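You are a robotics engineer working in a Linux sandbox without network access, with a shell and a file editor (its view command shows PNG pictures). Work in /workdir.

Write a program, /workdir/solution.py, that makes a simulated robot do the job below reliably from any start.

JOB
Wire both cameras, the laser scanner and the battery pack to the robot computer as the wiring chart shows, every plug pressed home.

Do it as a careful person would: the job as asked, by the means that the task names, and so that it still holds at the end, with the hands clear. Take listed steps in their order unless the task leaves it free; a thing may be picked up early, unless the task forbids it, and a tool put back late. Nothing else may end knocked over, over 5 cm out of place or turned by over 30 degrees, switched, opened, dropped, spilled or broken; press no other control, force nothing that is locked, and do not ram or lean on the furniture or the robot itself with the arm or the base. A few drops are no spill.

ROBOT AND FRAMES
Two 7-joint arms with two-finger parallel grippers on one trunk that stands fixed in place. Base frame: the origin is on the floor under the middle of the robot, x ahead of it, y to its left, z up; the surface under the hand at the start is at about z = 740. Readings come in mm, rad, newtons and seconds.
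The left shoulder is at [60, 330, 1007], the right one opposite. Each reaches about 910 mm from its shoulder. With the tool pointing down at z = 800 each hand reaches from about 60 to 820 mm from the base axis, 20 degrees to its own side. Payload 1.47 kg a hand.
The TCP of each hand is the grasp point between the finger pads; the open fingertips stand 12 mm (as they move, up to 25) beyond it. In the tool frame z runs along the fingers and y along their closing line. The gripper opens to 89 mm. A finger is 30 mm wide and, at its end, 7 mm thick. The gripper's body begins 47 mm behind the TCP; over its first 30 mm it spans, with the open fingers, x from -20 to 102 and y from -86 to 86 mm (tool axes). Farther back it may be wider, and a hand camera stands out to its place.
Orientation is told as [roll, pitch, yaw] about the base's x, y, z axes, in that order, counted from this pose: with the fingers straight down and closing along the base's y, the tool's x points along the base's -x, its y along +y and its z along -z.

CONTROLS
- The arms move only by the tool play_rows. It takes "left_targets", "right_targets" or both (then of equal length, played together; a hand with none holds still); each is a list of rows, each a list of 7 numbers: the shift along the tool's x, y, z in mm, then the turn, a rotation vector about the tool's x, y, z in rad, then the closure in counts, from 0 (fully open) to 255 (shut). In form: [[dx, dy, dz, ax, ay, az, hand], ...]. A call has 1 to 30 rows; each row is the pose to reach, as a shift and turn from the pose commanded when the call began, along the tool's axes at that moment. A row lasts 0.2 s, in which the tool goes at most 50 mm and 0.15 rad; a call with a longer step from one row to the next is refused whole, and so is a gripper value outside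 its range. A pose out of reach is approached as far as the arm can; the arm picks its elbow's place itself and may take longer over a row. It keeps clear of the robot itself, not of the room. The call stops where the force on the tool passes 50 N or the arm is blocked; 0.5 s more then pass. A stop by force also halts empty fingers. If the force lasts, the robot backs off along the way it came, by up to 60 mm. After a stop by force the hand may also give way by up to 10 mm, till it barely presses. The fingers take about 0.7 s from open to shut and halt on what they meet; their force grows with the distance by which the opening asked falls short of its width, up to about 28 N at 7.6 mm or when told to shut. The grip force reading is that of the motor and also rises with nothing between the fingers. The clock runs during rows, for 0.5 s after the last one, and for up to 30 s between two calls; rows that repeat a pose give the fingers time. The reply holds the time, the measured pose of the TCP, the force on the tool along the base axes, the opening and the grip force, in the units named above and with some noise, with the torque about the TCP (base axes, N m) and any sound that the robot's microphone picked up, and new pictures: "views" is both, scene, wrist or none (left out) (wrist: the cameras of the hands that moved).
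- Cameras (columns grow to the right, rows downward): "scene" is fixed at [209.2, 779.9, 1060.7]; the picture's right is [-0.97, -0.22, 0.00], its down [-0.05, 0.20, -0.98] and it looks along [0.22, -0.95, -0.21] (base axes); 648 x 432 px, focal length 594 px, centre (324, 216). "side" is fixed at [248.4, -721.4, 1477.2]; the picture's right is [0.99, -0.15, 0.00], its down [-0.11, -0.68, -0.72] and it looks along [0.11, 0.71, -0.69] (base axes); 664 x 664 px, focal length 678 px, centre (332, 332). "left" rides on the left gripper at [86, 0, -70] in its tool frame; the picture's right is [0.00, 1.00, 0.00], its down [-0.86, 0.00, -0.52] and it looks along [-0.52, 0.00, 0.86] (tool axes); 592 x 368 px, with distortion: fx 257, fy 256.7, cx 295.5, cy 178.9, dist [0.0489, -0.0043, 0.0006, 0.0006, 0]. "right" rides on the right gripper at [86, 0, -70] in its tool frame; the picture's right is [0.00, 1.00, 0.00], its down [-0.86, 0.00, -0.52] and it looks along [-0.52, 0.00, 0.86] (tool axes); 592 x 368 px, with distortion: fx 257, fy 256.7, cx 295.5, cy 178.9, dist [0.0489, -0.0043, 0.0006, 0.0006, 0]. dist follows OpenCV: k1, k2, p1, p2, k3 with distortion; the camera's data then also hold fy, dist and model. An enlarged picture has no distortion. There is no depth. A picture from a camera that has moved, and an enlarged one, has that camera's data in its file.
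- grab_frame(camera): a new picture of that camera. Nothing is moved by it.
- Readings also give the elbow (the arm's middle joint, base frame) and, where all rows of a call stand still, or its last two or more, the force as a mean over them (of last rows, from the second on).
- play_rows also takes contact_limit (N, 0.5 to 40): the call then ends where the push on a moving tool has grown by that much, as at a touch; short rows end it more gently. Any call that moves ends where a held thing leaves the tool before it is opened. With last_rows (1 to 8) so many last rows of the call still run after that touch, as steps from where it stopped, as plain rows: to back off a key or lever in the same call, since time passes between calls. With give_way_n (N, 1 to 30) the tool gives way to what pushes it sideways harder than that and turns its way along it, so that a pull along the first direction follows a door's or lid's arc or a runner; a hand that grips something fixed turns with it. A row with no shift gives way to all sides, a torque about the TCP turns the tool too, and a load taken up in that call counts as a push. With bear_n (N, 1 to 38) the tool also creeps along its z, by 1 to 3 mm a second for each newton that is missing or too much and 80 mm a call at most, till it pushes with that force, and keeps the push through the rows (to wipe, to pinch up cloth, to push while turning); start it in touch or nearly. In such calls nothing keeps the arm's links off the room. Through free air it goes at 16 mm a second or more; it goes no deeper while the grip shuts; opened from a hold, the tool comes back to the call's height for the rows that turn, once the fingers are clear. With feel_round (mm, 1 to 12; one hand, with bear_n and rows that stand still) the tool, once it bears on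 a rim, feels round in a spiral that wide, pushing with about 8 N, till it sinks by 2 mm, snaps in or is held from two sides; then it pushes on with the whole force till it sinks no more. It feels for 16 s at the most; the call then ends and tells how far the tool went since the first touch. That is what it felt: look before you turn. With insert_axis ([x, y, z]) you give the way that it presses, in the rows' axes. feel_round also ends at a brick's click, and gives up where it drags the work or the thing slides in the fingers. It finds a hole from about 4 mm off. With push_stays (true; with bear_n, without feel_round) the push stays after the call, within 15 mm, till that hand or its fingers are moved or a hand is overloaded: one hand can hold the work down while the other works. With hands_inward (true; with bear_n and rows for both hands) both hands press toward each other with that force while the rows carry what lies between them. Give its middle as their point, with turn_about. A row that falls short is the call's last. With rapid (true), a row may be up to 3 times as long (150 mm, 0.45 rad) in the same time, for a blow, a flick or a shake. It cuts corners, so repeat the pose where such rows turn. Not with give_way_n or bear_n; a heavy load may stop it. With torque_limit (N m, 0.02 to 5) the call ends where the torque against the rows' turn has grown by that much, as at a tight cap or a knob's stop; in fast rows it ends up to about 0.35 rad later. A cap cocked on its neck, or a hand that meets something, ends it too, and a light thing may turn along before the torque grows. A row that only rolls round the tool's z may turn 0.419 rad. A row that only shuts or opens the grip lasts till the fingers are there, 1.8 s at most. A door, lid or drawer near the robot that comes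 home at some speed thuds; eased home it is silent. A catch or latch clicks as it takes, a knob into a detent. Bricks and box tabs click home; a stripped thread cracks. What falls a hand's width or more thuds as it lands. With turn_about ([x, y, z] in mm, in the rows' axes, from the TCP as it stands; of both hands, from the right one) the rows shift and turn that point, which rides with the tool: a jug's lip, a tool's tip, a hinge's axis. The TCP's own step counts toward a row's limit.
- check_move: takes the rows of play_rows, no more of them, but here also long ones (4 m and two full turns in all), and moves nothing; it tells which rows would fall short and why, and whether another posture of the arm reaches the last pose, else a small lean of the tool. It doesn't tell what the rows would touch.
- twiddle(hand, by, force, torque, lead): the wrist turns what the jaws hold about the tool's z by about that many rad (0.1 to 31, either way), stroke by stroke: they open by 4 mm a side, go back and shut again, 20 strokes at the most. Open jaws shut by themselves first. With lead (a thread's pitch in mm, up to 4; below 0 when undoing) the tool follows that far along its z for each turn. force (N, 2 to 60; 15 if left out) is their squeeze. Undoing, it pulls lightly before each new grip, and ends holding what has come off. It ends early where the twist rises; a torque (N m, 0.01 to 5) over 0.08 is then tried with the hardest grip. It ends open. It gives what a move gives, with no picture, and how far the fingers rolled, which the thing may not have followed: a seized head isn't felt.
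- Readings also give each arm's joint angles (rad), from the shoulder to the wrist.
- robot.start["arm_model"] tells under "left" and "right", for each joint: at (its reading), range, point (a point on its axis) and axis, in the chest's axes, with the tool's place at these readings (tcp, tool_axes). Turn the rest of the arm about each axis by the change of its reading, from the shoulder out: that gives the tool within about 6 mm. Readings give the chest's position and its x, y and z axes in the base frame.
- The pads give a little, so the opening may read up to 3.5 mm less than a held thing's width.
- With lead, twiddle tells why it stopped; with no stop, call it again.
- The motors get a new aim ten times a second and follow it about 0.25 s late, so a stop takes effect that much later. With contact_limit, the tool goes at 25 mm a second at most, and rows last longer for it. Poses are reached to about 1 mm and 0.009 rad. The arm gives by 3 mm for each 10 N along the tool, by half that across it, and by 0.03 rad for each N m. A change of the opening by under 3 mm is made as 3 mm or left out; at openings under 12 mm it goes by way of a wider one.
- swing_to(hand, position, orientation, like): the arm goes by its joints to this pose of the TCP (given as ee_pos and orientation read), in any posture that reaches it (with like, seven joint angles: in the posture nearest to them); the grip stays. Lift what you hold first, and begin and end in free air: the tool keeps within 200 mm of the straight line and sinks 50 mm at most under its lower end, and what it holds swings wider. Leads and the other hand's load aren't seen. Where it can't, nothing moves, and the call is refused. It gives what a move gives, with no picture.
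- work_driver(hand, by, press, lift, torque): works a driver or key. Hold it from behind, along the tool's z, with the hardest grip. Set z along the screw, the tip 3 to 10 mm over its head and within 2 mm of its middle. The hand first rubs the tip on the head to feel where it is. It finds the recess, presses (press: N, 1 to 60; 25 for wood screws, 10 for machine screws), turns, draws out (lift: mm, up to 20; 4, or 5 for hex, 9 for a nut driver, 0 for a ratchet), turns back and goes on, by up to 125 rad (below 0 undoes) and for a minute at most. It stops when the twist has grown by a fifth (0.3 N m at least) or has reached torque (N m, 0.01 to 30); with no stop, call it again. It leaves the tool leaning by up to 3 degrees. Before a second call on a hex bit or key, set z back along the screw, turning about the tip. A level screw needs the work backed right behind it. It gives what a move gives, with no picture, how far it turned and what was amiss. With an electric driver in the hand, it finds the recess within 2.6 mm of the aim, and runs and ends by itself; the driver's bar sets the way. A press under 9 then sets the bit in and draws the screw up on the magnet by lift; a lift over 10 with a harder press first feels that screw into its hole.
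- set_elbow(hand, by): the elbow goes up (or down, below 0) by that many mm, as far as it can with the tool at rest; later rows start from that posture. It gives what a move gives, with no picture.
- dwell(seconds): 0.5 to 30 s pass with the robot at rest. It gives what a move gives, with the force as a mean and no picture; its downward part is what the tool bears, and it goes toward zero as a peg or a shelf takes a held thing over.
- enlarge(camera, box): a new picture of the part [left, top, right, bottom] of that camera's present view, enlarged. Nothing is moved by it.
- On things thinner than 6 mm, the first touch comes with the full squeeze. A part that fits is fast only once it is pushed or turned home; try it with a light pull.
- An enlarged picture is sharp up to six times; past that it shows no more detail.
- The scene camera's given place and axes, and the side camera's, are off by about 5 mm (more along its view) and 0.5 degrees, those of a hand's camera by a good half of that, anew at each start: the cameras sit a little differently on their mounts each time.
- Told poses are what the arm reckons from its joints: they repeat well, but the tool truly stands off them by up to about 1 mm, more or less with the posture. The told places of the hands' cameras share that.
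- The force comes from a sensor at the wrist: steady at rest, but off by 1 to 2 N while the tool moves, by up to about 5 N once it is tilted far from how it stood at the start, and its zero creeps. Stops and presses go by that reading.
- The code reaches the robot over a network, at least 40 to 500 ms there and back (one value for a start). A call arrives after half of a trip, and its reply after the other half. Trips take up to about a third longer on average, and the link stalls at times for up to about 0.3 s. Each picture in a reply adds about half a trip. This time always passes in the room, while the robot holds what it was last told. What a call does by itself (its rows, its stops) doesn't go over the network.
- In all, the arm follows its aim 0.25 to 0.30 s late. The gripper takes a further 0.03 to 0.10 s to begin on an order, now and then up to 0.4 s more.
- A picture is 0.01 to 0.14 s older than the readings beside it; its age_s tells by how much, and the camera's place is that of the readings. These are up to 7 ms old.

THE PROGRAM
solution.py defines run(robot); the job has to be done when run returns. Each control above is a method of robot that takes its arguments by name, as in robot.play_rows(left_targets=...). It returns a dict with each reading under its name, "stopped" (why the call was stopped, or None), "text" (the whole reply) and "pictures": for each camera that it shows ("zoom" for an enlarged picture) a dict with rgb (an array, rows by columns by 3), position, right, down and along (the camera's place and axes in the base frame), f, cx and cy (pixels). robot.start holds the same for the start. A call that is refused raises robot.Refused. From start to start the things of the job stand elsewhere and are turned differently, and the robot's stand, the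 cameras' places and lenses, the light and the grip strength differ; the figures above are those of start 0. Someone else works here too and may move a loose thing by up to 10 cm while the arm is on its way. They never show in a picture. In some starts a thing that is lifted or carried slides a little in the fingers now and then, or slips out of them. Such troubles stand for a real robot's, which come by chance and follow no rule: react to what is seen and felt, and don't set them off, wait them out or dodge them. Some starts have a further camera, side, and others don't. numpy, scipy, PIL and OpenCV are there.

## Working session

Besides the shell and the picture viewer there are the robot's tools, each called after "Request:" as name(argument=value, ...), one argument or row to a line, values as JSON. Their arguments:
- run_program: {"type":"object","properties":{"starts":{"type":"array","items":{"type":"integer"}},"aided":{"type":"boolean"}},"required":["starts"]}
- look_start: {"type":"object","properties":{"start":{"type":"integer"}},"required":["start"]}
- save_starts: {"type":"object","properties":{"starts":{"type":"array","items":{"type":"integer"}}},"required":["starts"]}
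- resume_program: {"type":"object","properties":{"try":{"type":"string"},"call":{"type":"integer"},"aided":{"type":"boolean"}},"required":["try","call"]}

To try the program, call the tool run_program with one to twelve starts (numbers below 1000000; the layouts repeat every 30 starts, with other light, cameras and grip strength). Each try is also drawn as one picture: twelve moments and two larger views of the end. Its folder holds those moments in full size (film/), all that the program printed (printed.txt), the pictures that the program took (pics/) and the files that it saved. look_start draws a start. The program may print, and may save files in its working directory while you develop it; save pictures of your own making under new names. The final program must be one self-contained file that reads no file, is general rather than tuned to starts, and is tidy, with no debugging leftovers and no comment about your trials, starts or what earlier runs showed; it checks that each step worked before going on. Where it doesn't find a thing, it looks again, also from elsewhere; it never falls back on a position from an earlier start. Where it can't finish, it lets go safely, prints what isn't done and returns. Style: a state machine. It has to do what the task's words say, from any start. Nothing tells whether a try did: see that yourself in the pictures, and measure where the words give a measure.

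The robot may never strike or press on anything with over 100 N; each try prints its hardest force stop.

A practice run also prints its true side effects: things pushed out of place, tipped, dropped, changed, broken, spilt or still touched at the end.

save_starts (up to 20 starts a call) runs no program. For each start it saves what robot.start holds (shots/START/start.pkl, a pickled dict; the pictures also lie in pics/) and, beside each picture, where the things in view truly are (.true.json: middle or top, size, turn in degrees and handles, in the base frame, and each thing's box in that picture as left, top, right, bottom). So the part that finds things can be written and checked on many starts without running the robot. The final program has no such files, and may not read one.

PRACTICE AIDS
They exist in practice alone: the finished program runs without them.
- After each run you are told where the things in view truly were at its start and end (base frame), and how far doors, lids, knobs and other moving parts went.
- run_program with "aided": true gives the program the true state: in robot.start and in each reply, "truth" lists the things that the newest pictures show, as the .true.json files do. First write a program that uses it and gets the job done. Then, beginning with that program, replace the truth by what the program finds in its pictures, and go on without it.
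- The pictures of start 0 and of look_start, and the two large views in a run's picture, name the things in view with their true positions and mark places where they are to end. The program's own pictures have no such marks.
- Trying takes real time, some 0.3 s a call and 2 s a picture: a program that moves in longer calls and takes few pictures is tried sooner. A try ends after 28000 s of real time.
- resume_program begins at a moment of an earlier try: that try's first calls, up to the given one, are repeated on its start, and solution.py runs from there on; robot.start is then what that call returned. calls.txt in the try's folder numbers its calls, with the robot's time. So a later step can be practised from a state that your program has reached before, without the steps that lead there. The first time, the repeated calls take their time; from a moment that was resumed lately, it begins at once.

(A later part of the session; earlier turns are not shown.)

```bash
cd /workdir; wc -l src/*.py dev/*.py; cat src/a_head.py src/b_geom.py src/c_arm.py src/d_hand.py
```

```text
    18 src/a_head.py
   114 src/b_geom.py
   131 src/c_arm.py
    42 src/d_hand.py
   158 src/e_rig.py
   286 src/f_plug.py
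   271 src/g_plan.py
    91 src/h_hands.py
   307 src/j_job.py
    70 dev/base0.py
    11 dev/c1.py
    85 dev/dbg.py
    18 dev/e1.py
    30 dev/e2.py
    42 dev/e3.py
    57 dev/e4.py
    12 dev/e5.py
    21 dev/f1.py
    25 dev/guard.py
    11 dev/h1.py
    16 dev/h2.py
    16 dev/k1.py
    36 dev/kin.py
  1418 dev/lib.py
    15 dev/mont.py
    28 dev/o1.py
    29 dev/o2.py
    29 dev/o3.py
    12 dev/o4.py
    37 dev/p1.py
    38 dev/p2.py
    18 dev/p3.py
     8 dev/r1.py
    14 dev/s1.py
    15 dev/s2.py
    36 dev/s3.py
    14 dev/s4.py
    18 dev/t1.py
    26 dev/t2.py
    14 dev/t3.py
     6 dev/t4.py
    24 dev/t5.py
    16 dev/u.py
    10 dev/v1.py
    22 dev/x1.py
    33 dev/x2.py
  3748 total
"""Wire the sensor rig: two cameras, the laser scanner and the battery pack to the computer.

The plugs lie on the bench and the sockets face up.  Each plug is therefore taken
with a leaning hand, turned nose down, lined up with its socket in the hand
camera's picture and pressed home.  Lengths are in mm, angles in rad.
"""
import functools
import itertools
from collections import Counter
from dataclasses import dataclass

import cv2
import numpy as np
from scipy.optimize import least_squares
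from scipy.spatial.transform import Rotation

cv2.setNumThreads(1)

# ---------------------------------------------------------------- geometry

EX, EY, EZ = np.eye(3)
HANDS = ("left", "right")
SIDE = {"left": 1.0, "right": -1.0}
TOOL_DOWN = np.diag([-1.0, 1.0, -1.0])


def unit(v):
    v = np.asarray(v, float)
    return v / np.linalg.norm(v, axis=-1, keepdims=True)


def turn(vector):
    return Rotation.from_rotvec(vector).as_matrix()


def turn_vector(matrix):
    return Rotation.from_matrix(matrix).as_rotvec()


def angle_between(a, b):
    """Angle between two orientations."""
    trace = np.einsum("...ij,...ij->...", a, b)
    return np.arccos(np.clip((trace - 1) / 2, -1, 1))


class Pose:
    """A place p and an orientation R, whose columns are the axes."""

    def __init__(self, p, R):
        self.p, self.R = np.array(p, float), np.array(R, float)

    def __mul__(self, other):
        return Pose(self.p + self.R @ other.p, self.R @ other.R)

    def inverse(self):
        return Pose(-self.R.T @ self.p, self.R.T)

    def apply(self, points):
        return np.asarray(points, float) @ self.R.T + self.p

    def shifted(self, by):
        return Pose(self.p + by, self.R)

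    def nudged(self, step):
        """Shifted by step[:3] and turned by step[3:6], both in its own axes."""
        return self * Pose(step[:3], turn(step[3:6]))

    def toward(self, other, share):
        swing = turn_vector(self.R.T @ other.R)
        return Pose(self.p + share * (other.p - self.p), self.R @ turn(share * swing))


class View:
    """A picture together with its camera (x right, y down, z along the view)."""

    def __init__(self, picture, mount_error=None):
        self.rgb = np.ascontiguousarray(picture["rgb"][:, :, :3])
        u, _, vt = np.linalg.svd(np.stack([picture[k] for k in ("right", "down", "along")], 1))
        self.camera = Pose(picture["position"], u @ vt)
        if mount_error is not None:
            self.camera = self.camera * mount_error
        self.f = np.array([picture["f"], picture.get("fy", picture["f"])], float)
        self.centre = np.array([picture["cx"], picture["cy"]], float) - 0.5
        self.dist = np.array(picture.get("dist", np.zeros(5)), float)
        self.size = np.array(self.rgb.shape[1::-1])
        self.colours = {}
        self.covers = []  # outlines of what stands in front of the plugs

    def project(self, points):
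        local = (np.asarray(points, float) - self.camera.p) @ self.camera.R
        flat = local[..., :2] / np.maximum(local[..., 2:], 1e-3)
        if self.dist.any():
            r2 = np.minimum((flat ** 2).sum(-1, keepdims=True), 4.0)
            flat = flat * (1 + self.dist[0] * r2 + self.dist[1] * r2 ** 2)
        return self.centre + self.f * flat

    def rays(self, pixels):
        bent = (np.asarray(pixels, float) - self.centre) / self.f
        flat = bent
        for _ in range(5 if self.dist.any() else 0):
            r2 = (flat ** 2).sum(-1, keepdims=True)
            flat = bent / (1 + self.dist[0] * r2 + self.dist[1] * r2 ** 2)
        return unit(np.concatenate([flat, np.ones_like(flat[..., :1])], -1)) @ self.camera.R.T

    def on_level(self, pixels, z):
        rays = self.rays(pixels)
        return self.camera.p + rays * (z - self.camera.p[2]) / np.minimum(rays[..., 2:], -1e-3)

    def scale(self, point):
        """Pixels to the mm at that point."""
        return self.f[0] / ((point - self.camera.p) @ self.camera.R[:, 2])

    def shows(self, pixels, margin=0):
        return ((pixels >= margin) & (pixels <= self.size - 1 - margin)).all(-1)


def sample(image, pixels):
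    """Values of an image at fractional pixels; zero outside of it."""
    pixels = np.clip(np.asarray(pixels, np.float32), -9, 9000)
    flat = pixels.reshape(-1, 2)
    count = len(flat)
    grid = np.zeros((-(-count // 1024) * 1024, 2), np.float32)
    grid[:count] = flat
    values = cv2.remap(image, grid.reshape(-1, 1024, 2), None, cv2.INTER_LINEAR)
    return values.reshape(-1, *image.shape[2:])[:count].reshape(pixels.shape[:-1] + image.shape[2:])


def level_grid(xs, ys, z):
    x, y = np.meshgrid(xs, ys, indexing="ij")
    return np.stack([x, y, np.full(x.shape, float(z))], -1)


# ---------------------------------------------------------------- arms

WORST_STRAIN = 20.0


def short(value, wanted, span):
    """A cost for falling short of what is wanted."""
    return (np.clip(wanted - value, 0, None) / span) ** 2


def cross_matrix(a):
    return np.array([[0, -a[2], a[1]], [a[2], 0, -a[0]], [-a[1], a[0], 0]])


class Arm:
    """Kinematics of one arm, for many postures (rows of q) at once."""

    def __init__(self, start, hand):
        model = start["arm_model"][hand]
        chest = Pose(start["chest position"], np.array(start["chest axes"]).T)
        self.side = SIDE[hand]
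        self.zero = np.array(model["at"])
        self.low, self.high = np.array(model["range"]).T
        self.points = chest.apply(model["point"])
        self.axes = unit(np.array(model["axis"]) @ chest.R.T)
        self.tool = chest * Pose(model["tcp"], np.array(model["tool_axes"]).T)
        self.cross = [cross_matrix(a) for a in self.axes]
        rng = np.random.default_rng(0)
        self.seeds = rng.uniform([-0.4, 0.1, -0.9, 1.4, -2.0, -1.1, -2.9],
                                 [1.6, 0.9, 0.9, 2.6, 2.0, 1.7, 2.9], (40, 7))

    def forward(self, q):
        """Tool places, tool orientations, joint points and joint axes."""
        R, shift = np.tile(np.eye(3), (len(q), 1, 1)), np.zeros((len(q), 3))
        points, axes = [], []
        for i, K in enumerate(self.cross):
            points.append(R @ self.points[i] + shift)
            axes.append(R @ self.axes[i])
            angle = (q[:, i] - self.zero[i])[:, None, None]
            R = R @ (np.eye(3) + np.sin(angle) * K + (1 - np.cos(angle)) * (K @ K))
            shift = points[-1] - R @ self.points[i]
        return R @ self.tool.p + shift, R @ self.tool.R, np.stack(points, 1), np.stack(axes, 1)

    @staticmethod
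    def jacobian(p, points, axes):
        return np.concatenate([np.cross(axes, p[:, None] - points) / 300, axes], 2).transpose(0, 2, 1)

    def solve(self, p, R, seeds, rounds=24, shy=0.7):
        """Postures near the seeds that reach the poses, and which of them do.

        With shy at 0 the joints move as little as they can, as they do in play_rows.
        """
        q = np.array(seeds, float)
        for k in range(rounds + 1):
            at, now, points, axes = self.forward(q)
            error = np.concatenate([(p - at) / 300, turn_vector(R @ now.transpose(0, 2, 1))], 1)
            if k == rounds:
                return q, np.linalg.norm(error, axis=1) < 0.005
            J = self.jacobian(at, points, axes)
            spare = np.clip(self.low + 0.3 - q, 0, None) - np.clip(q - self.high + 0.3, 0, None)
            spare *= shy * (k < rounds - 4)
            rest = error - np.einsum("nij,nj->ni", J, spare)
            gain = np.linalg.solve(J @ J.transpose(0, 2, 1) + 1e-3 * np.eye(6), rest[..., None])
            step = spare + (J.transpose(0, 2, 1) @ gain)[..., 0]
            step *= np.minimum(1, 0.5 / (np.abs(step).max(1, keepdims=True) + 1e-9))
            q = np.clip(q + step, self.low, self.high)

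    def balls(self, q):
        """Balls that cover the arm: centres (posture, ball, 3) and radii."""
        p, R, points, _ = self.forward(q)
        shoulder, elbow, wrist, flange = (points[:, i] for i in (1, 3, 5, 6))
        head = flange - 90 * R[:, :, 2]
        chain = [(shoulder + s * (elbow - shoulder), 75) for s in (0, 0.33, 0.66, 1)]
        chain += [(elbow + s * (wrist - elbow), 70) for s in (0.25, 0.5, 0.75, 1)]
        chain += [(head, 55), (flange, 50), (p - 85 * R[:, :, 2], 60), (p - 15 * R[:, :, 2], 45),
                  (p + R @ HAND_CAMERA.p, 28)]
        return np.stack([c for c, _ in chain], 1), np.array([r for _, r in chain], float)

    def strain(self, q, ground, others, nimble=True):
        """How awkward each posture is; from about 10 on it is not to be used."""
        p, _, points, axes = self.forward(q)
        centres, radii = self.balls(q)
        margin = np.minimum(q - self.low, self.high - q)
        cost = short(margin, 0.3, 0.085).sum(1)
        elbow = points[:, 3]
        cost += short(elbow[:, 2], 1190, 45) + short(self.side * elbow[:, 1], 170, 65)
        cost += short(-q[:, 3], -2.65, 0.09) + short(q[:, 3], 1.0, 0.22) + short(q[:, 5], -0.9, 0.15)
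        if nimble:
            cost += short(np.linalg.svd(self.jacobian(p, points, axes), compute_uv=False)[:, -1], 0.28, 0.075)
        trunk = np.linalg.norm(centres[:, 6:, :2] - self.points[0, :2], axis=2) - radii[6:] - 60
        trunk = np.hypot(np.maximum(trunk, 0), np.clip(centres[:, 6:, 2] - self.points[0, 2] - 70, 0, None))
        cost += short(trunk.min(1), 40, 10)
        forearm = np.linalg.norm(centres[:, 5:8] - centres[:, -1:], axis=2).min(1) - 95
        cost += short(forearm, 30, 10)
        apart = np.linalg.norm(centres[:, :, None] - others[0], axis=3) - radii[:, None] - others[1]
        cost += short(apart.min((1, 2)), 60, 17)
        undersides = centres[:, 4:10, None] + radii[4:10, None, None] * np.array([[0, 0, -1], [0.8, 0, -0.6]])
        return cost + short(ground.headroom(undersides).min((1, 2)), 30, 7)

    def postures(self, R, paths, ground, others, near):
        """Postures from which rows can lead the tool along a path.

        Each path is a row of places, passed with its orientation in R.  Returns, for
        every posture found, the number of its path, the joints at the path's first and
        last place, and the worst strain on the way.
        """
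        seeds = np.vstack([near, self.seeds])
        which = np.repeat(np.arange(len(paths)), len(seeds))
        first, reached = self.solve(paths[which, 0], R[which], np.tile(seeds, (len(paths), 1)))
        cost = np.where(reached, self.strain(first, ground, others), np.inf)
        last = first
        for leg in range(1, paths.shape[1]):
            for share in (0.25, 0.5, 0.75, 1):
                which, first, last, cost = (v[cost < WORST_STRAIN] for v in (which, first, last, cost))
                if not len(which):
                    break
                place = (1 - share) * paths[which, leg - 1] + share * paths[which, leg]
                last, reached = self.solve(place, R[which], last, 2, 0)
                cost = np.where(reached, np.maximum(cost, self.strain(last, ground, others)), np.inf)
        return [v[cost < WORST_STRAIN] for v in (which, first, last, cost)]

    def swings(self, start, goal):
        """Rows of postures to swing through: with the joints turning evenly, and near the straight line."""
        shares = np.linspace(0, 1, int(np.abs(goal - start).max() / 0.8) + 2)[:, None]
        even = start + shares * (goal - start)
        if len(even) == 2:
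            return [even]
        p, R, _, _ = self.forward(even)
        straight = self.solve((p[0] + shares * (p[-1] - p[0]))[1:-1], R[1:-1], even[1:-1], 12)[0]
        return [even, np.vstack([start, straight, goal])]


# ---------------------------------------------------------------- the hand

HAND_CAMERA = Pose([86, 0, -70], turn([0, -0.543, 0]) @ turn([0, 0, np.pi / 2]))
FINGER_WIDTH, FINGER_END = 30.0, 24.6
SHOW_GAP = 36.0
SHOWN_CORNERS = np.array([[15, 25.05, 23.2], [15, -25.05, 23.2]])  # of the fingers, at that opening


def looking(place, target, down):
    """The tool's pose that puts its camera at a place, aimed at a target."""
    along = unit(np.asarray(target, float) - place)
    right = unit(np.cross(down, along))
    return Pose(place, np.stack([right, np.cross(along, right), along], 1)) * HAND_CAMERA.inverse()


def box_skin(low, high, step):
    """Points on the faces of a box."""
    sides = [np.linspace(a, b, int(np.ceil((b - a) / step)) + 1) for a, b in zip(low, high)]
    points = np.stack(np.meshgrid(*sides), -1).reshape(-1, 3)
    return points[((points == low) | (points == high)).any(1)]


def finger_boxes(gap):
    """The corners of the two fingers' ends."""
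    return [np.array(list(itertools.product((-15, 15), (side * gap / 2, side * (gap / 2 + 7)), (-12, FINGER_END))))
            for side in (1, -1)]


@functools.cache
def hand_skin(gap):
    """Points on the hand with its fingers so far open, and the room that each is to be left."""
    inner = gap / 2
    finger = [box_skin((-15, max(inner - 4, 0), -12), (15, inner + 7, FINGER_END), 5),
              box_skin((-10, inner + 7, -22), (10, inner + 16, 13), 7)]
    finger += [box_skin((-9, inner + y, z - 14), (9, inner + y + 10, z), 9)
               for y, z in ((12, -20), (22, -28), (32, -35), (42, -42))]
    fingers = np.vstack(finger + [part * [1, -1, 1] for part in finger])
    rest = np.vstack([box_skin((-33, -50, -170), (33, 50, -50), 14), box_skin((-60, -22, -124), (-37, 22, -87), 12),
                      box_skin((76, -14, -104), (112, 14, -70), 12)])
    return np.vstack([fingers, rest]), np.concatenate([np.zeros(len(fingers)), np.full(len(rest), 6.0)])
```

```bash
cd /workdir; for s in 4 5 6 7; do echo "=== $s"; grep -v '^    #' runs/011_start$s/log.txt | grep -v '  peck' | cut -c1-200; done
```

```text
=== 4
/workdir/runs/011_start4 4
 sockets 7 origin [627.   74.3  -0.1] [-0.2  0.1 -1.1] [0. 0. 0.]
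 sockets 7 origin [625.   73.9   0. ] [-0.3 -0.8 -1.1] [0.1 0.7 2.6]
 sockets 4 origin [624.5  72.1  -1. ] [ 0.7 -0.2  1. ] [-1.   0.5  1.5]
 sockets 4 origin [625.   72.2  -0.7] [ 0.7 -0.4  0.7] [1.6 4.3 4.5]
  plug orange p[-187.8 -176.7  745.7] d[   3 -100    1] roll1 [0.39, 0.97] true-est[-1.2 -1.  -0. ] d001
  plug orange p[-199.   194.4  743.8] d[ -3 100   0] roll-1 [0.97, 0.7] true-est[-1.  -0.1  1.9] d003
#31 TASK orange CAM B right y-177 plan6.6 grasp0.9 (-1, 72) p[-2.8 -0.  26.7] lean-72.0 yaw-0.0 roll0.0 cpu4.2
 close p[-186.5 -177.2  745.7] d[   3 -100    0] roll-0 cost0.9 (-1, 72) p[-2.8 -0.  26.7] lean-72.0 yaw-0.0 roll-0.0 [0.97] true-est[-2.5 -0.5  0. ] d005
  fail d006 [[0.33]] true-est[ 0.1 -0.2  0.2]
!! take: the orange plug is not seen in the hand
  plug orange p[-198.6  193.7  743.8] d[ -4 100   0] roll-1 [0.99, 0.61] true-est[-0.4 -0.3  1.9] d007
  plug orange p[-185.3 -176.9  745.8] d[   3 -100    0] roll1 [0.4, 0.97] true-est[-0.8 -0.8 -0.1] d009
#56 TASK orange CAM B right y-177 plan6.6 grasp0.9 (-1, 72) p[-2.8 -0.  26.7] lean-72.0 yaw-0.0 roll0.0 cpu4.5
 close p[-184.1 -177.4  745.7] d[   2 -100    0] roll-0 cost0.9 (-1, 72) p[-2.8 -0.  26.7] lean-72.0 yaw-0.0 roll0.0 [0.96] true-est[-1.9 -0.2  0. ] d011
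  fail d012 [[0.37]] true-est[ 0.9 -0.4 -0.7]
!! take: the orange plug is not seen in the hand
  plug orange p[-198.6  193.5  743.6] d[ -6 100   1] roll-1 [0.97, 0.87] true-est[-0.5 -0.2  2.1] d013
  plug orange p[-181.8 -177.2  745.6] d[   3 -100    1] roll1 [0.33, 0.96] true-est[-1.2 -0.5  0.1] d015
#81 TASK orange CAM B right y-177 plan6.6 grasp0.9 (-1, 72) p[-2.8 -0.  26.7] lean-72.0 yaw-0.0 roll0.0 cpu3.8
 close p[-180.9 -177.5  745.7] d[   2 -100    0] roll-0 cost0.9 (-1, 72) p[-2.8 -0.  26.7] lean-72.0 yaw-0.0 roll-0.0 [0.96] true-est[-2.1 -0.2  0. ] d017
  fail d018 [[0.4]] true-est[ 0.4 -0.9 -0.4]
!! take: the orange plug is not seen in the hand
  plug orange p[-179.1 -177.2  745.7] d[   1 -100    1] roll1 [0.32, 0.96] true-est[-0.9 -1.5 -0. ] d019
  plug orange p[-198.5  193.3  743.9] d[ -7 100   1] roll-1 [0.98, 0.94] true-est[-0.6  0.   1.8] d021
#106 TASK orange CAM B right y-177 plan6.6 grasp0.9 (-1, 72) p[-2.8 -0.  26.7] lean-72.0 yaw-0.0 roll0.0 cpu3.7
 close p[-178.3 -177.8  745.7] d[   0 -100    0] roll-0 cost0.9 (-1, 72) p[-2.8 -0.  26.7] lean-72.0 yaw-0.0 roll-0.0 [0.96] true-est[-1.7 -0.9  0. ] d023
  fail d024 [[0.3]] true-est[ 0.5 -0.1 -0.7]
!! take: the orange plug is not seen in the hand
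  plug orange p[-198.4  193.2  743.8] d[ -9 100   1] roll-1 [0.97, 0.79] true-est[-0.7  0.2  1.9] d025
  plug orange p[-177.1 -177.5  745.8] d[   1 -100    0] roll1 [0.4, 0.96] true-est[-0.9 -1.2 -0.1] d027
#131 TASK orange CAM B right y-177 plan6.6 grasp0.9 (-1, 72) p[-2.8 -0.  26.7] lean-72.0 yaw-0.0 roll0.0 cpu4.1
!! OUT OF BUDGET
real 312 cpu 28 {'play_rows': [43, 106.9], 'swing_to': [48, 88.1], 'enlarge': [44, 68.5]}
=== 5
/workdir/runs/011_start5 5
 sockets 7 origin [621.3  71.8  -0.2] [-0.3  0.1 -1.6] [0. 0. 0.]
 sockets 7 origin [623.8  70.4  -0.3] [-1.  1.  0.] [ 0.4 -1.   0.2]
 sockets 4 origin [625.9  73.7  -1.3] [1.  0.6 2.1] [ 1.7 -0.7  3.6]
 sockets 4 origin [626.   73.7  -0.7] [1.1 0.4 1.8] [ 5.7  0.2 -0.1]
  plug orange p[-111.7 -273.5  743.4] d[   6 -100    0] roll-1 [0.4, 0.94] true-est[-1.3 -0.7  2.3] d001
  plug orange p[-133.1   96.2  745.8] d[ -8 100  -2] roll-0 [0.96, 0.97] true-est[-0.9 -1.4  1. ] d003
#31 TASK orange CAM B right y96 plan6.2 grasp2.8 (1, 35) p[-8.6 -0.  27.7] lean35.0 yaw-0.0 roll0.0 cpu2.1
 close p[-132.2   97.8  745.8] d[ -7 100   0] roll0 cost2.8 (1, 35) p[-8.6 -0.  27.7] lean35.0 yaw-0.0 roll-0.0 [0.94] true-est[-1.8 -3.   1. ] d005
 held p[-8.3  1.3 27.3] lean34.7 yaw-1.0 roll0.1 gap 17.3 [0.62] true-est[-1.8 -2.4  0.6] d006
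 sockets 1 origin [626.   73.9  -0.7] CAM B[0.  0.6 0. ]
 held p[-9.3  1.9 26.5] lean34.1 yaw-0.4 roll-0.4 gap 16.7 [0.73] true-est[-1.3 -2.3  0.3] d007
 LINE orange (1, 35) [1. 0. 0.] -3.0 [ 0.   0.   0.1  1.3 -0.4  0.3  0.2 -0.1 -0.1  0.   0.1]
 LINE orange (1, 35) [0. 1. 0.] -2.0 [-0.1  0.   0.4 -0.1 -0.5 -0.6 -0.5 -0.1 -0.1]
 best [-1.2 -0.1  0. ]
 held p[-9.7  1.3 26.3] lean34.0 yaw-1.1 roll3.6 gap 16.7 [0.64] true-est[-1.6 -1.7  0.7] d008
  push at[-1.   1.2  9. ] F[-1.3  0.7 -0.7]  
  push at[-1.2  1.3  8.2] F[-1.3  0.3  0.7]  
  push at[-0.9  1.5  7.6] F[-1.7 -0.2  2. ]  
  push at[-0.8  1.5  7.5] F[-3.9 -1.3  3.5]  
  push at[-0.8  1.4  7.2] F[-5.4 -2.2  6.1]  
  push at[-0.8  1.4  7.1] F[-6.2 -2.6  7.9]  
  push at[-0.9  1.4  7.1] F[-6.8 -3.4  9.2]  
  push at[-1.1  1.5  6.7] F[-8.4 -4.8 11.8]  
  push at[-0.9  1.5  6.5] F[-8.4 -5.1 12.8]  
  push at[-1.1  1.5  6.2] F[-5.6 -4.2  9.5]  
  push at[-0.9  1.3  4.4] F[-6.9 -4.9 12.2]  
  push at[-0.9  1.4  4. ] F[-8.3 -5.7 14.7]  
  push at[ 0.1  1.4 -0.1] F[-5.2 -4.  11.2] SNAP 
  fail d009 [[0.46]] true-est[-2.4 -2.1  1. ]
!! press: the orange plug is not seen in the hand
!! recover: the right arm's swing was cut short (stopped (right hand): the held thing left the tool; the commanded pose is now the measured one)
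  plug orange p[-108.7 -217.5  744.1] d[-42 -91  -1] roll177 [0.71, 0.94] true-est[-1.5 -1.9  1.7] d010
  plug orange p[ -1.7  16.2 804. ] d[  6   9 -99] roll56 [0.84, 0.68] true-est[-0.3 -1.   1.2] d012
#96 TASK orange CAM B right y16 plan1.1 grasp0.0 (1, 45) p[-2.1  0.  26.2] lean45.0 yaw0.0 roll-0.0 cpu2.8
 close p[ -1.7  16.8 805. ] d[  6   9 -99] roll59 cost0.0 (1, 45) p[-2.1  0.  26.2] lean45.0 yaw0.0 roll-0.0 [0.92] true-est[-0.3 -1.6  0.3] d014
 held p[-2.1  1.  26.1] lean45.8 yaw-1.5 roll2.2 gap 17.3 [0.67] true-est[-0.5 -1.5  0.2] d015
 sockets 1 origin [625.8  74.   -0.4] CAM B[0.2 0.4 0.5]
 held p[-1.7  0.8 26.7] lean46.2 yaw-0.8 roll-0.1 gap 17.3 [0.79] true-est[-1.2 -2.3  0.3] d016
 LINE orange (1, 45) [1. 0. 0.] -3.0 [0.6 1.5 2.3 0.7 0.1 0.4 0.4 0.4 0.3 0.3 0.4]
 LINE orange (1, 45) [0. 1. 0.] -2.0 [0.4 0.4 0.4 0.4 0.4 0.3 0.4 0.4 0.4]
 best [-2.1  0.   0. ]
 held p[-2.9  1.2 26.4] lean46.4 yaw-1.3 roll-1.1 gap 17.3 [0.59] true-est[-1.  -2.   0.2] d017
  push at[-0.4 -0.5  9.6] F[-1.1  0.2 -1.2]  
!! OUT OF BUDGET
real 382 cpu 12 {'play_rows': [78, 255.4], 'swing_to': [28, 60.4], 'enlarge': [29, 42.7]}
=== 6
/workdir/runs/011_start6 6
 sockets 7 origin [526.7  73.8   0.4] [ 0.6 -0.3  3.4] [0. 0. 0.]
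 sockets 7 origin [523.3  73.5   0.3] [ 0.6 -1.7  3.2] [0.6 1.4 0.4]
 sockets 4 origin [524.4  72.1  -0.4] [-0.1  1.8  7.9] [-0.1  1.9 -0.4]
 sockets 4 origin [524.6  72.1  -0.7] [-0.1  1.7  7.8] [-3.1  2.3 -0.8]
  plug purple p[-215.6 -286.1  744.7] d[   3 -100   -2] roll0 [0.43, 0.95] true-est[-0.   0.6  1. ] d001
  plug purple p[-224.9  126.3  746.1] d[ -2 100   1] roll0 [0.89, 0.27] true-est[-0.8  0.1 -0.4] d003
#31 TASK purple CAM A right y126 plan7.0 grasp0.9 (-1, 72) p[-2.8  0.  26.7] lean-72.0 yaw0.0 roll0.0 cpu3.8
 close p[-223.5  125.4  745.7] d[ -3 100   0] roll0 cost0.9 (-1, 72) p[-2.8  0.  26.7] lean-72.0 yaw0.0 roll0.0 [0.98] true-est[-2.2  1.   0. ] d005
 held p[-2.6 -1.3 27.9] lean-72.3 yaw1.5 roll0.4 gap 17.3 [0.62] true-est[-1.2  0.1  1.1] d006
 sockets 1 origin [524.7  72.1  -0.6] CAM A[0.8 0.7 0.3]
 held p[-3.2 -0.5 28. ] lean-72.2 yaw0.4 roll0.2 gap 17.3 [0.72] true-est[-0.1 -0.2  0.3] d007
 LINE purple (-1, 72) [1. 0. 0.] -3.0 [-0.  -0.   1.5  1.5  1.4  0.5  0.3 -0.   1.3  1.3  1.2]
 LINE purple (-1, 72) [0. 1. 0.] -2.0 [ 0.1  1.4  0.1  2.  -0.1  0.2  0.6  0.4  0.5]
 best [ 0.6 -1.   0. ]
 held p[-3.1 -0.4 27.9] lean-72.9 yaw0.3 roll-0.1 gap 16.9 [0.81] true-est[-1.  -0.4  0.8] d008
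  push at[ 0.7 -0.4  8.6] F[0.2 0.4 1.7]  
  push at[ 0.6 -0.5  8. ] F[-0.2  0.1  3.6]  
  push at[ 0.6 -0.5  7.7] F[-0.5  0.1  4.3]  
  push at[ 0.4 -0.4  6.8] F[-1.1 -0.6  5.8]  
  push at[ 0.3 -0.5  6.6] F[-1.2  0.2  6.9]  
  push at[ 0.3 -0.3  5.5] F[-1.8 -0.4  8.2]  
  push at[ 0.2 -0.2  5.2] F[-2.3 -0.9  9.6]  
  push at[ 0.4 -0.3  4.9] F[-2.8 -1.6 11. ]  
  push at[ 0.3 -0.3  4.5] F[-3.5 -2.  12.6]  
  push at[ 0.2 -0.3  4.3] F[-4.1 -2.8 14.2]  
  push at[ 0.2 -0.2  4. ] F[-4.7 -3.6 15.8]  
  push at[ 0.3 -0.5 -0.2] F[-2.9 -1.6 11.6] SNAP 
 held p[-3.3 -0.6 28. ] lean-73.4 yaw0.4 roll-0.3 gap 16.9 [0.76] true-est[-0.8 -0.5  0.7] d009
!! release: the right hand ended 6 mm short (None)
  plug purple p[ -0.1  54.1 802.2] d[  -1    0 -100] roll175 [0.92, 0.81] true-est[ 0.4 -0.3 -0. ] d010
  plug purple p[-205.4 -188.8  746. ] d[-80 -60  -8] roll4 [0.95, 0.97] true-est[0.4 0.4 1.6] d012
#103 TASK purple CAM A right y54 plan1.6 grasp0.0 (-1, 72) p[-4.1  0.  22.4] lean-72.0 yaw0.0 roll-0.0 cpu1.5
 close p[  0.5  54.5 802.4] d[  -1    0 -100] roll-165 cost0.0 (-1, 72) p[-4.1  0.  22.4] lean-72.0 yaw0.0 roll-0.0 [0.99] true-est[-0.1 -0.6 -0.3] d014
 held p[-5.  -0.6 22.6] lean-71.6 yaw-0.1 roll0.1 gap 17.3 [0.86] true-est[-1.  -0.3  1.6] d015
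 sockets 1 origin [524.7  72.2  -0.6] CAM A[0.7 0.6 0.3]
 held p[-5.6 -0.3 22.6] lean-72.0 yaw-0.2 roll-0.6 gap 17.3 [0.93] true-est[-1.1 -0.6  2.2] d016
 LINE purple (-1, 72) [1. 0. 0.] -3.0 [1.3 1.4 1.2 3.  3.2 2.7 1.4 1.6 1.6 1.6 1.7]
!! OUT OF BUDGET
real 465 cpu 12 {'play_rows': [71, 325.5], 'swing_to': [36, 74.3], 'enlarge': [28, 46.0]}
=== 7
/workdir/runs/011_start7 7
 sockets 7 origin [625.6  24.3   0. ] [ 0.1 -0.   0.5] [0. 0. 0.]
 sockets 7 origin [624.5  23.5  -0.2] [-0.2 -0.6  1.1] [ 0.7  0.5 -0.4]
 sockets 4 origin [625.2  22.4   0.2] [-2.6  0.4  3.3] [ 0.4  1.  -1.3]
 sockets 4 origin [625.3  21.7  -0.8] [-2.6  0.5  3.6] [-3.4  2.4 -0.4]
  plug purple p[-229.1  165.4  745.1] d[  5 100   0] roll0 [0.91, 0.34] true-est[-1.2  0.3  0.7] d001
  plug purple p[-249.5 -246.2  743.7] d[  -5 -100   -1] roll-1 [0.46, 0.91] true-est[-0.9  1.   2.1] d003
#30 TASK purple CAM A right y165 plan7.1 grasp2.8 (1, 35) p[-8.6 -0.  27.7] lean35.0 yaw-0.0 roll0.0 cpu4.0
 close p[-231.6  164.6  745.8] d[  5 100   0] roll-0 cost2.8 (1, 35) p[-8.6 -0.  27.7] lean35.0 yaw-0.0 roll0.0 [0.9] true-est[1.2 1.2 0. ] d005
  fail d006 [[0.39]] true-est[0.1 1.3 0.2]
!! take: the purple plug is not seen in the hand
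  plug purple p[-231.7  167.2  744.9] d[  4 100   0] roll0 [0.93, 0.44] true-est[-0.6  0.6  0.8] d007
  plug purple p[-249.3 -244.5  743.6] d[  -6 -100   -1] roll-2 [0.61, 0.92] true-est[-0.1  1.3  2.2] d009
#55 TASK purple CAM A right y167 plan7.1 grasp2.8 (1, 35) p[-8.6 -0.  27.7] lean35.0 yaw-0.0 roll0.0 cpu5.0
 close p[-233.9  166.3  745.8] d[  4 100   0] roll-0 cost2.8 (1, 35) p[-8.6 -0.  27.7] lean35.0 yaw-0.0 roll0.0 [0.92] true-est[1.6 1.4 0. ] d011
  fail d012 [[0.38]] true-est[-1.5  1.9 -0.2]
!! take: the purple plug is not seen in the hand
  plug purple p[-248.3 -244.7  743.6] d[  -4 -100   -1] roll-1 [0.4, 0.9] true-est[-1.   1.4  2.2] d013
  plug purple p[-233.7  166.9  744.9] d[  6 100  -1] roll0 [0.93, 0.54] true-est[-0.6  0.9  0.9] d015
#80 TASK purple CAM A right y167 plan7.2 grasp2.8 (1, 35) p[-8.6 -0.  27.7] lean35.0 yaw-0.0 roll0.0 cpu4.4
 close p[-235.4  166.   745.8] d[  6 100   0] roll-0 cost2.8 (1, 35) p[-8.6 -0.  27.7] lean35.0 yaw-0.0 roll0.0 [0.91] true-est[1.1 1.8 0. ] d017
 held p[-8.5 -1.3 29.3] lean35.0 yaw1.1 roll-4.4 gap 16.8 [0.5] true-est[0.3 0.7 3. ] d018
 sockets 1 origin [625.3  21.7  -0.7] CAM A[ 0.5 -2.9  1.1]
  fail d019 [[0.46]] true-est[-2.2  1.2 -1.5]
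!! align: the purple plug is not seen in the hand
  noplug purple [381.3 212.7 744.3] ['d020', 'd021']
  plug purple p[-186.9 -204.   743.8] d[-20 -98   1] roll0 [0.46, 0.96] true-est[-0.5  0.8  1.9] d022
#116 TASK purple RIGHT right y-204 plan14.5 grasp7.2 (1, 55) p[-2.7  0.  30.7] lean55.0 yaw0.0 roll0.0 cpu3.0
 close p[-186.2 -205.1  745.7] d[-20 -98   0] roll-0 cost13.6 (1, 55) p[-4.5  0.  33.2] lean55.0 yaw0.0 roll-0.0 [0.95] true-est[-1.2  1.9  0. ] d024
 held p[-5.  -1.4 33.8] lean55.3 yaw0.5 roll-0.8 gap 16.8 [0.77] true-est[-1.7  1.8  0.5] d025
!! OUT OF BUDGET
real 308 cpu 24 {'play_rows': [41, 100.2], 'swing_to': [54, 118.4], 'enlarge': [40, 51.4]}
```

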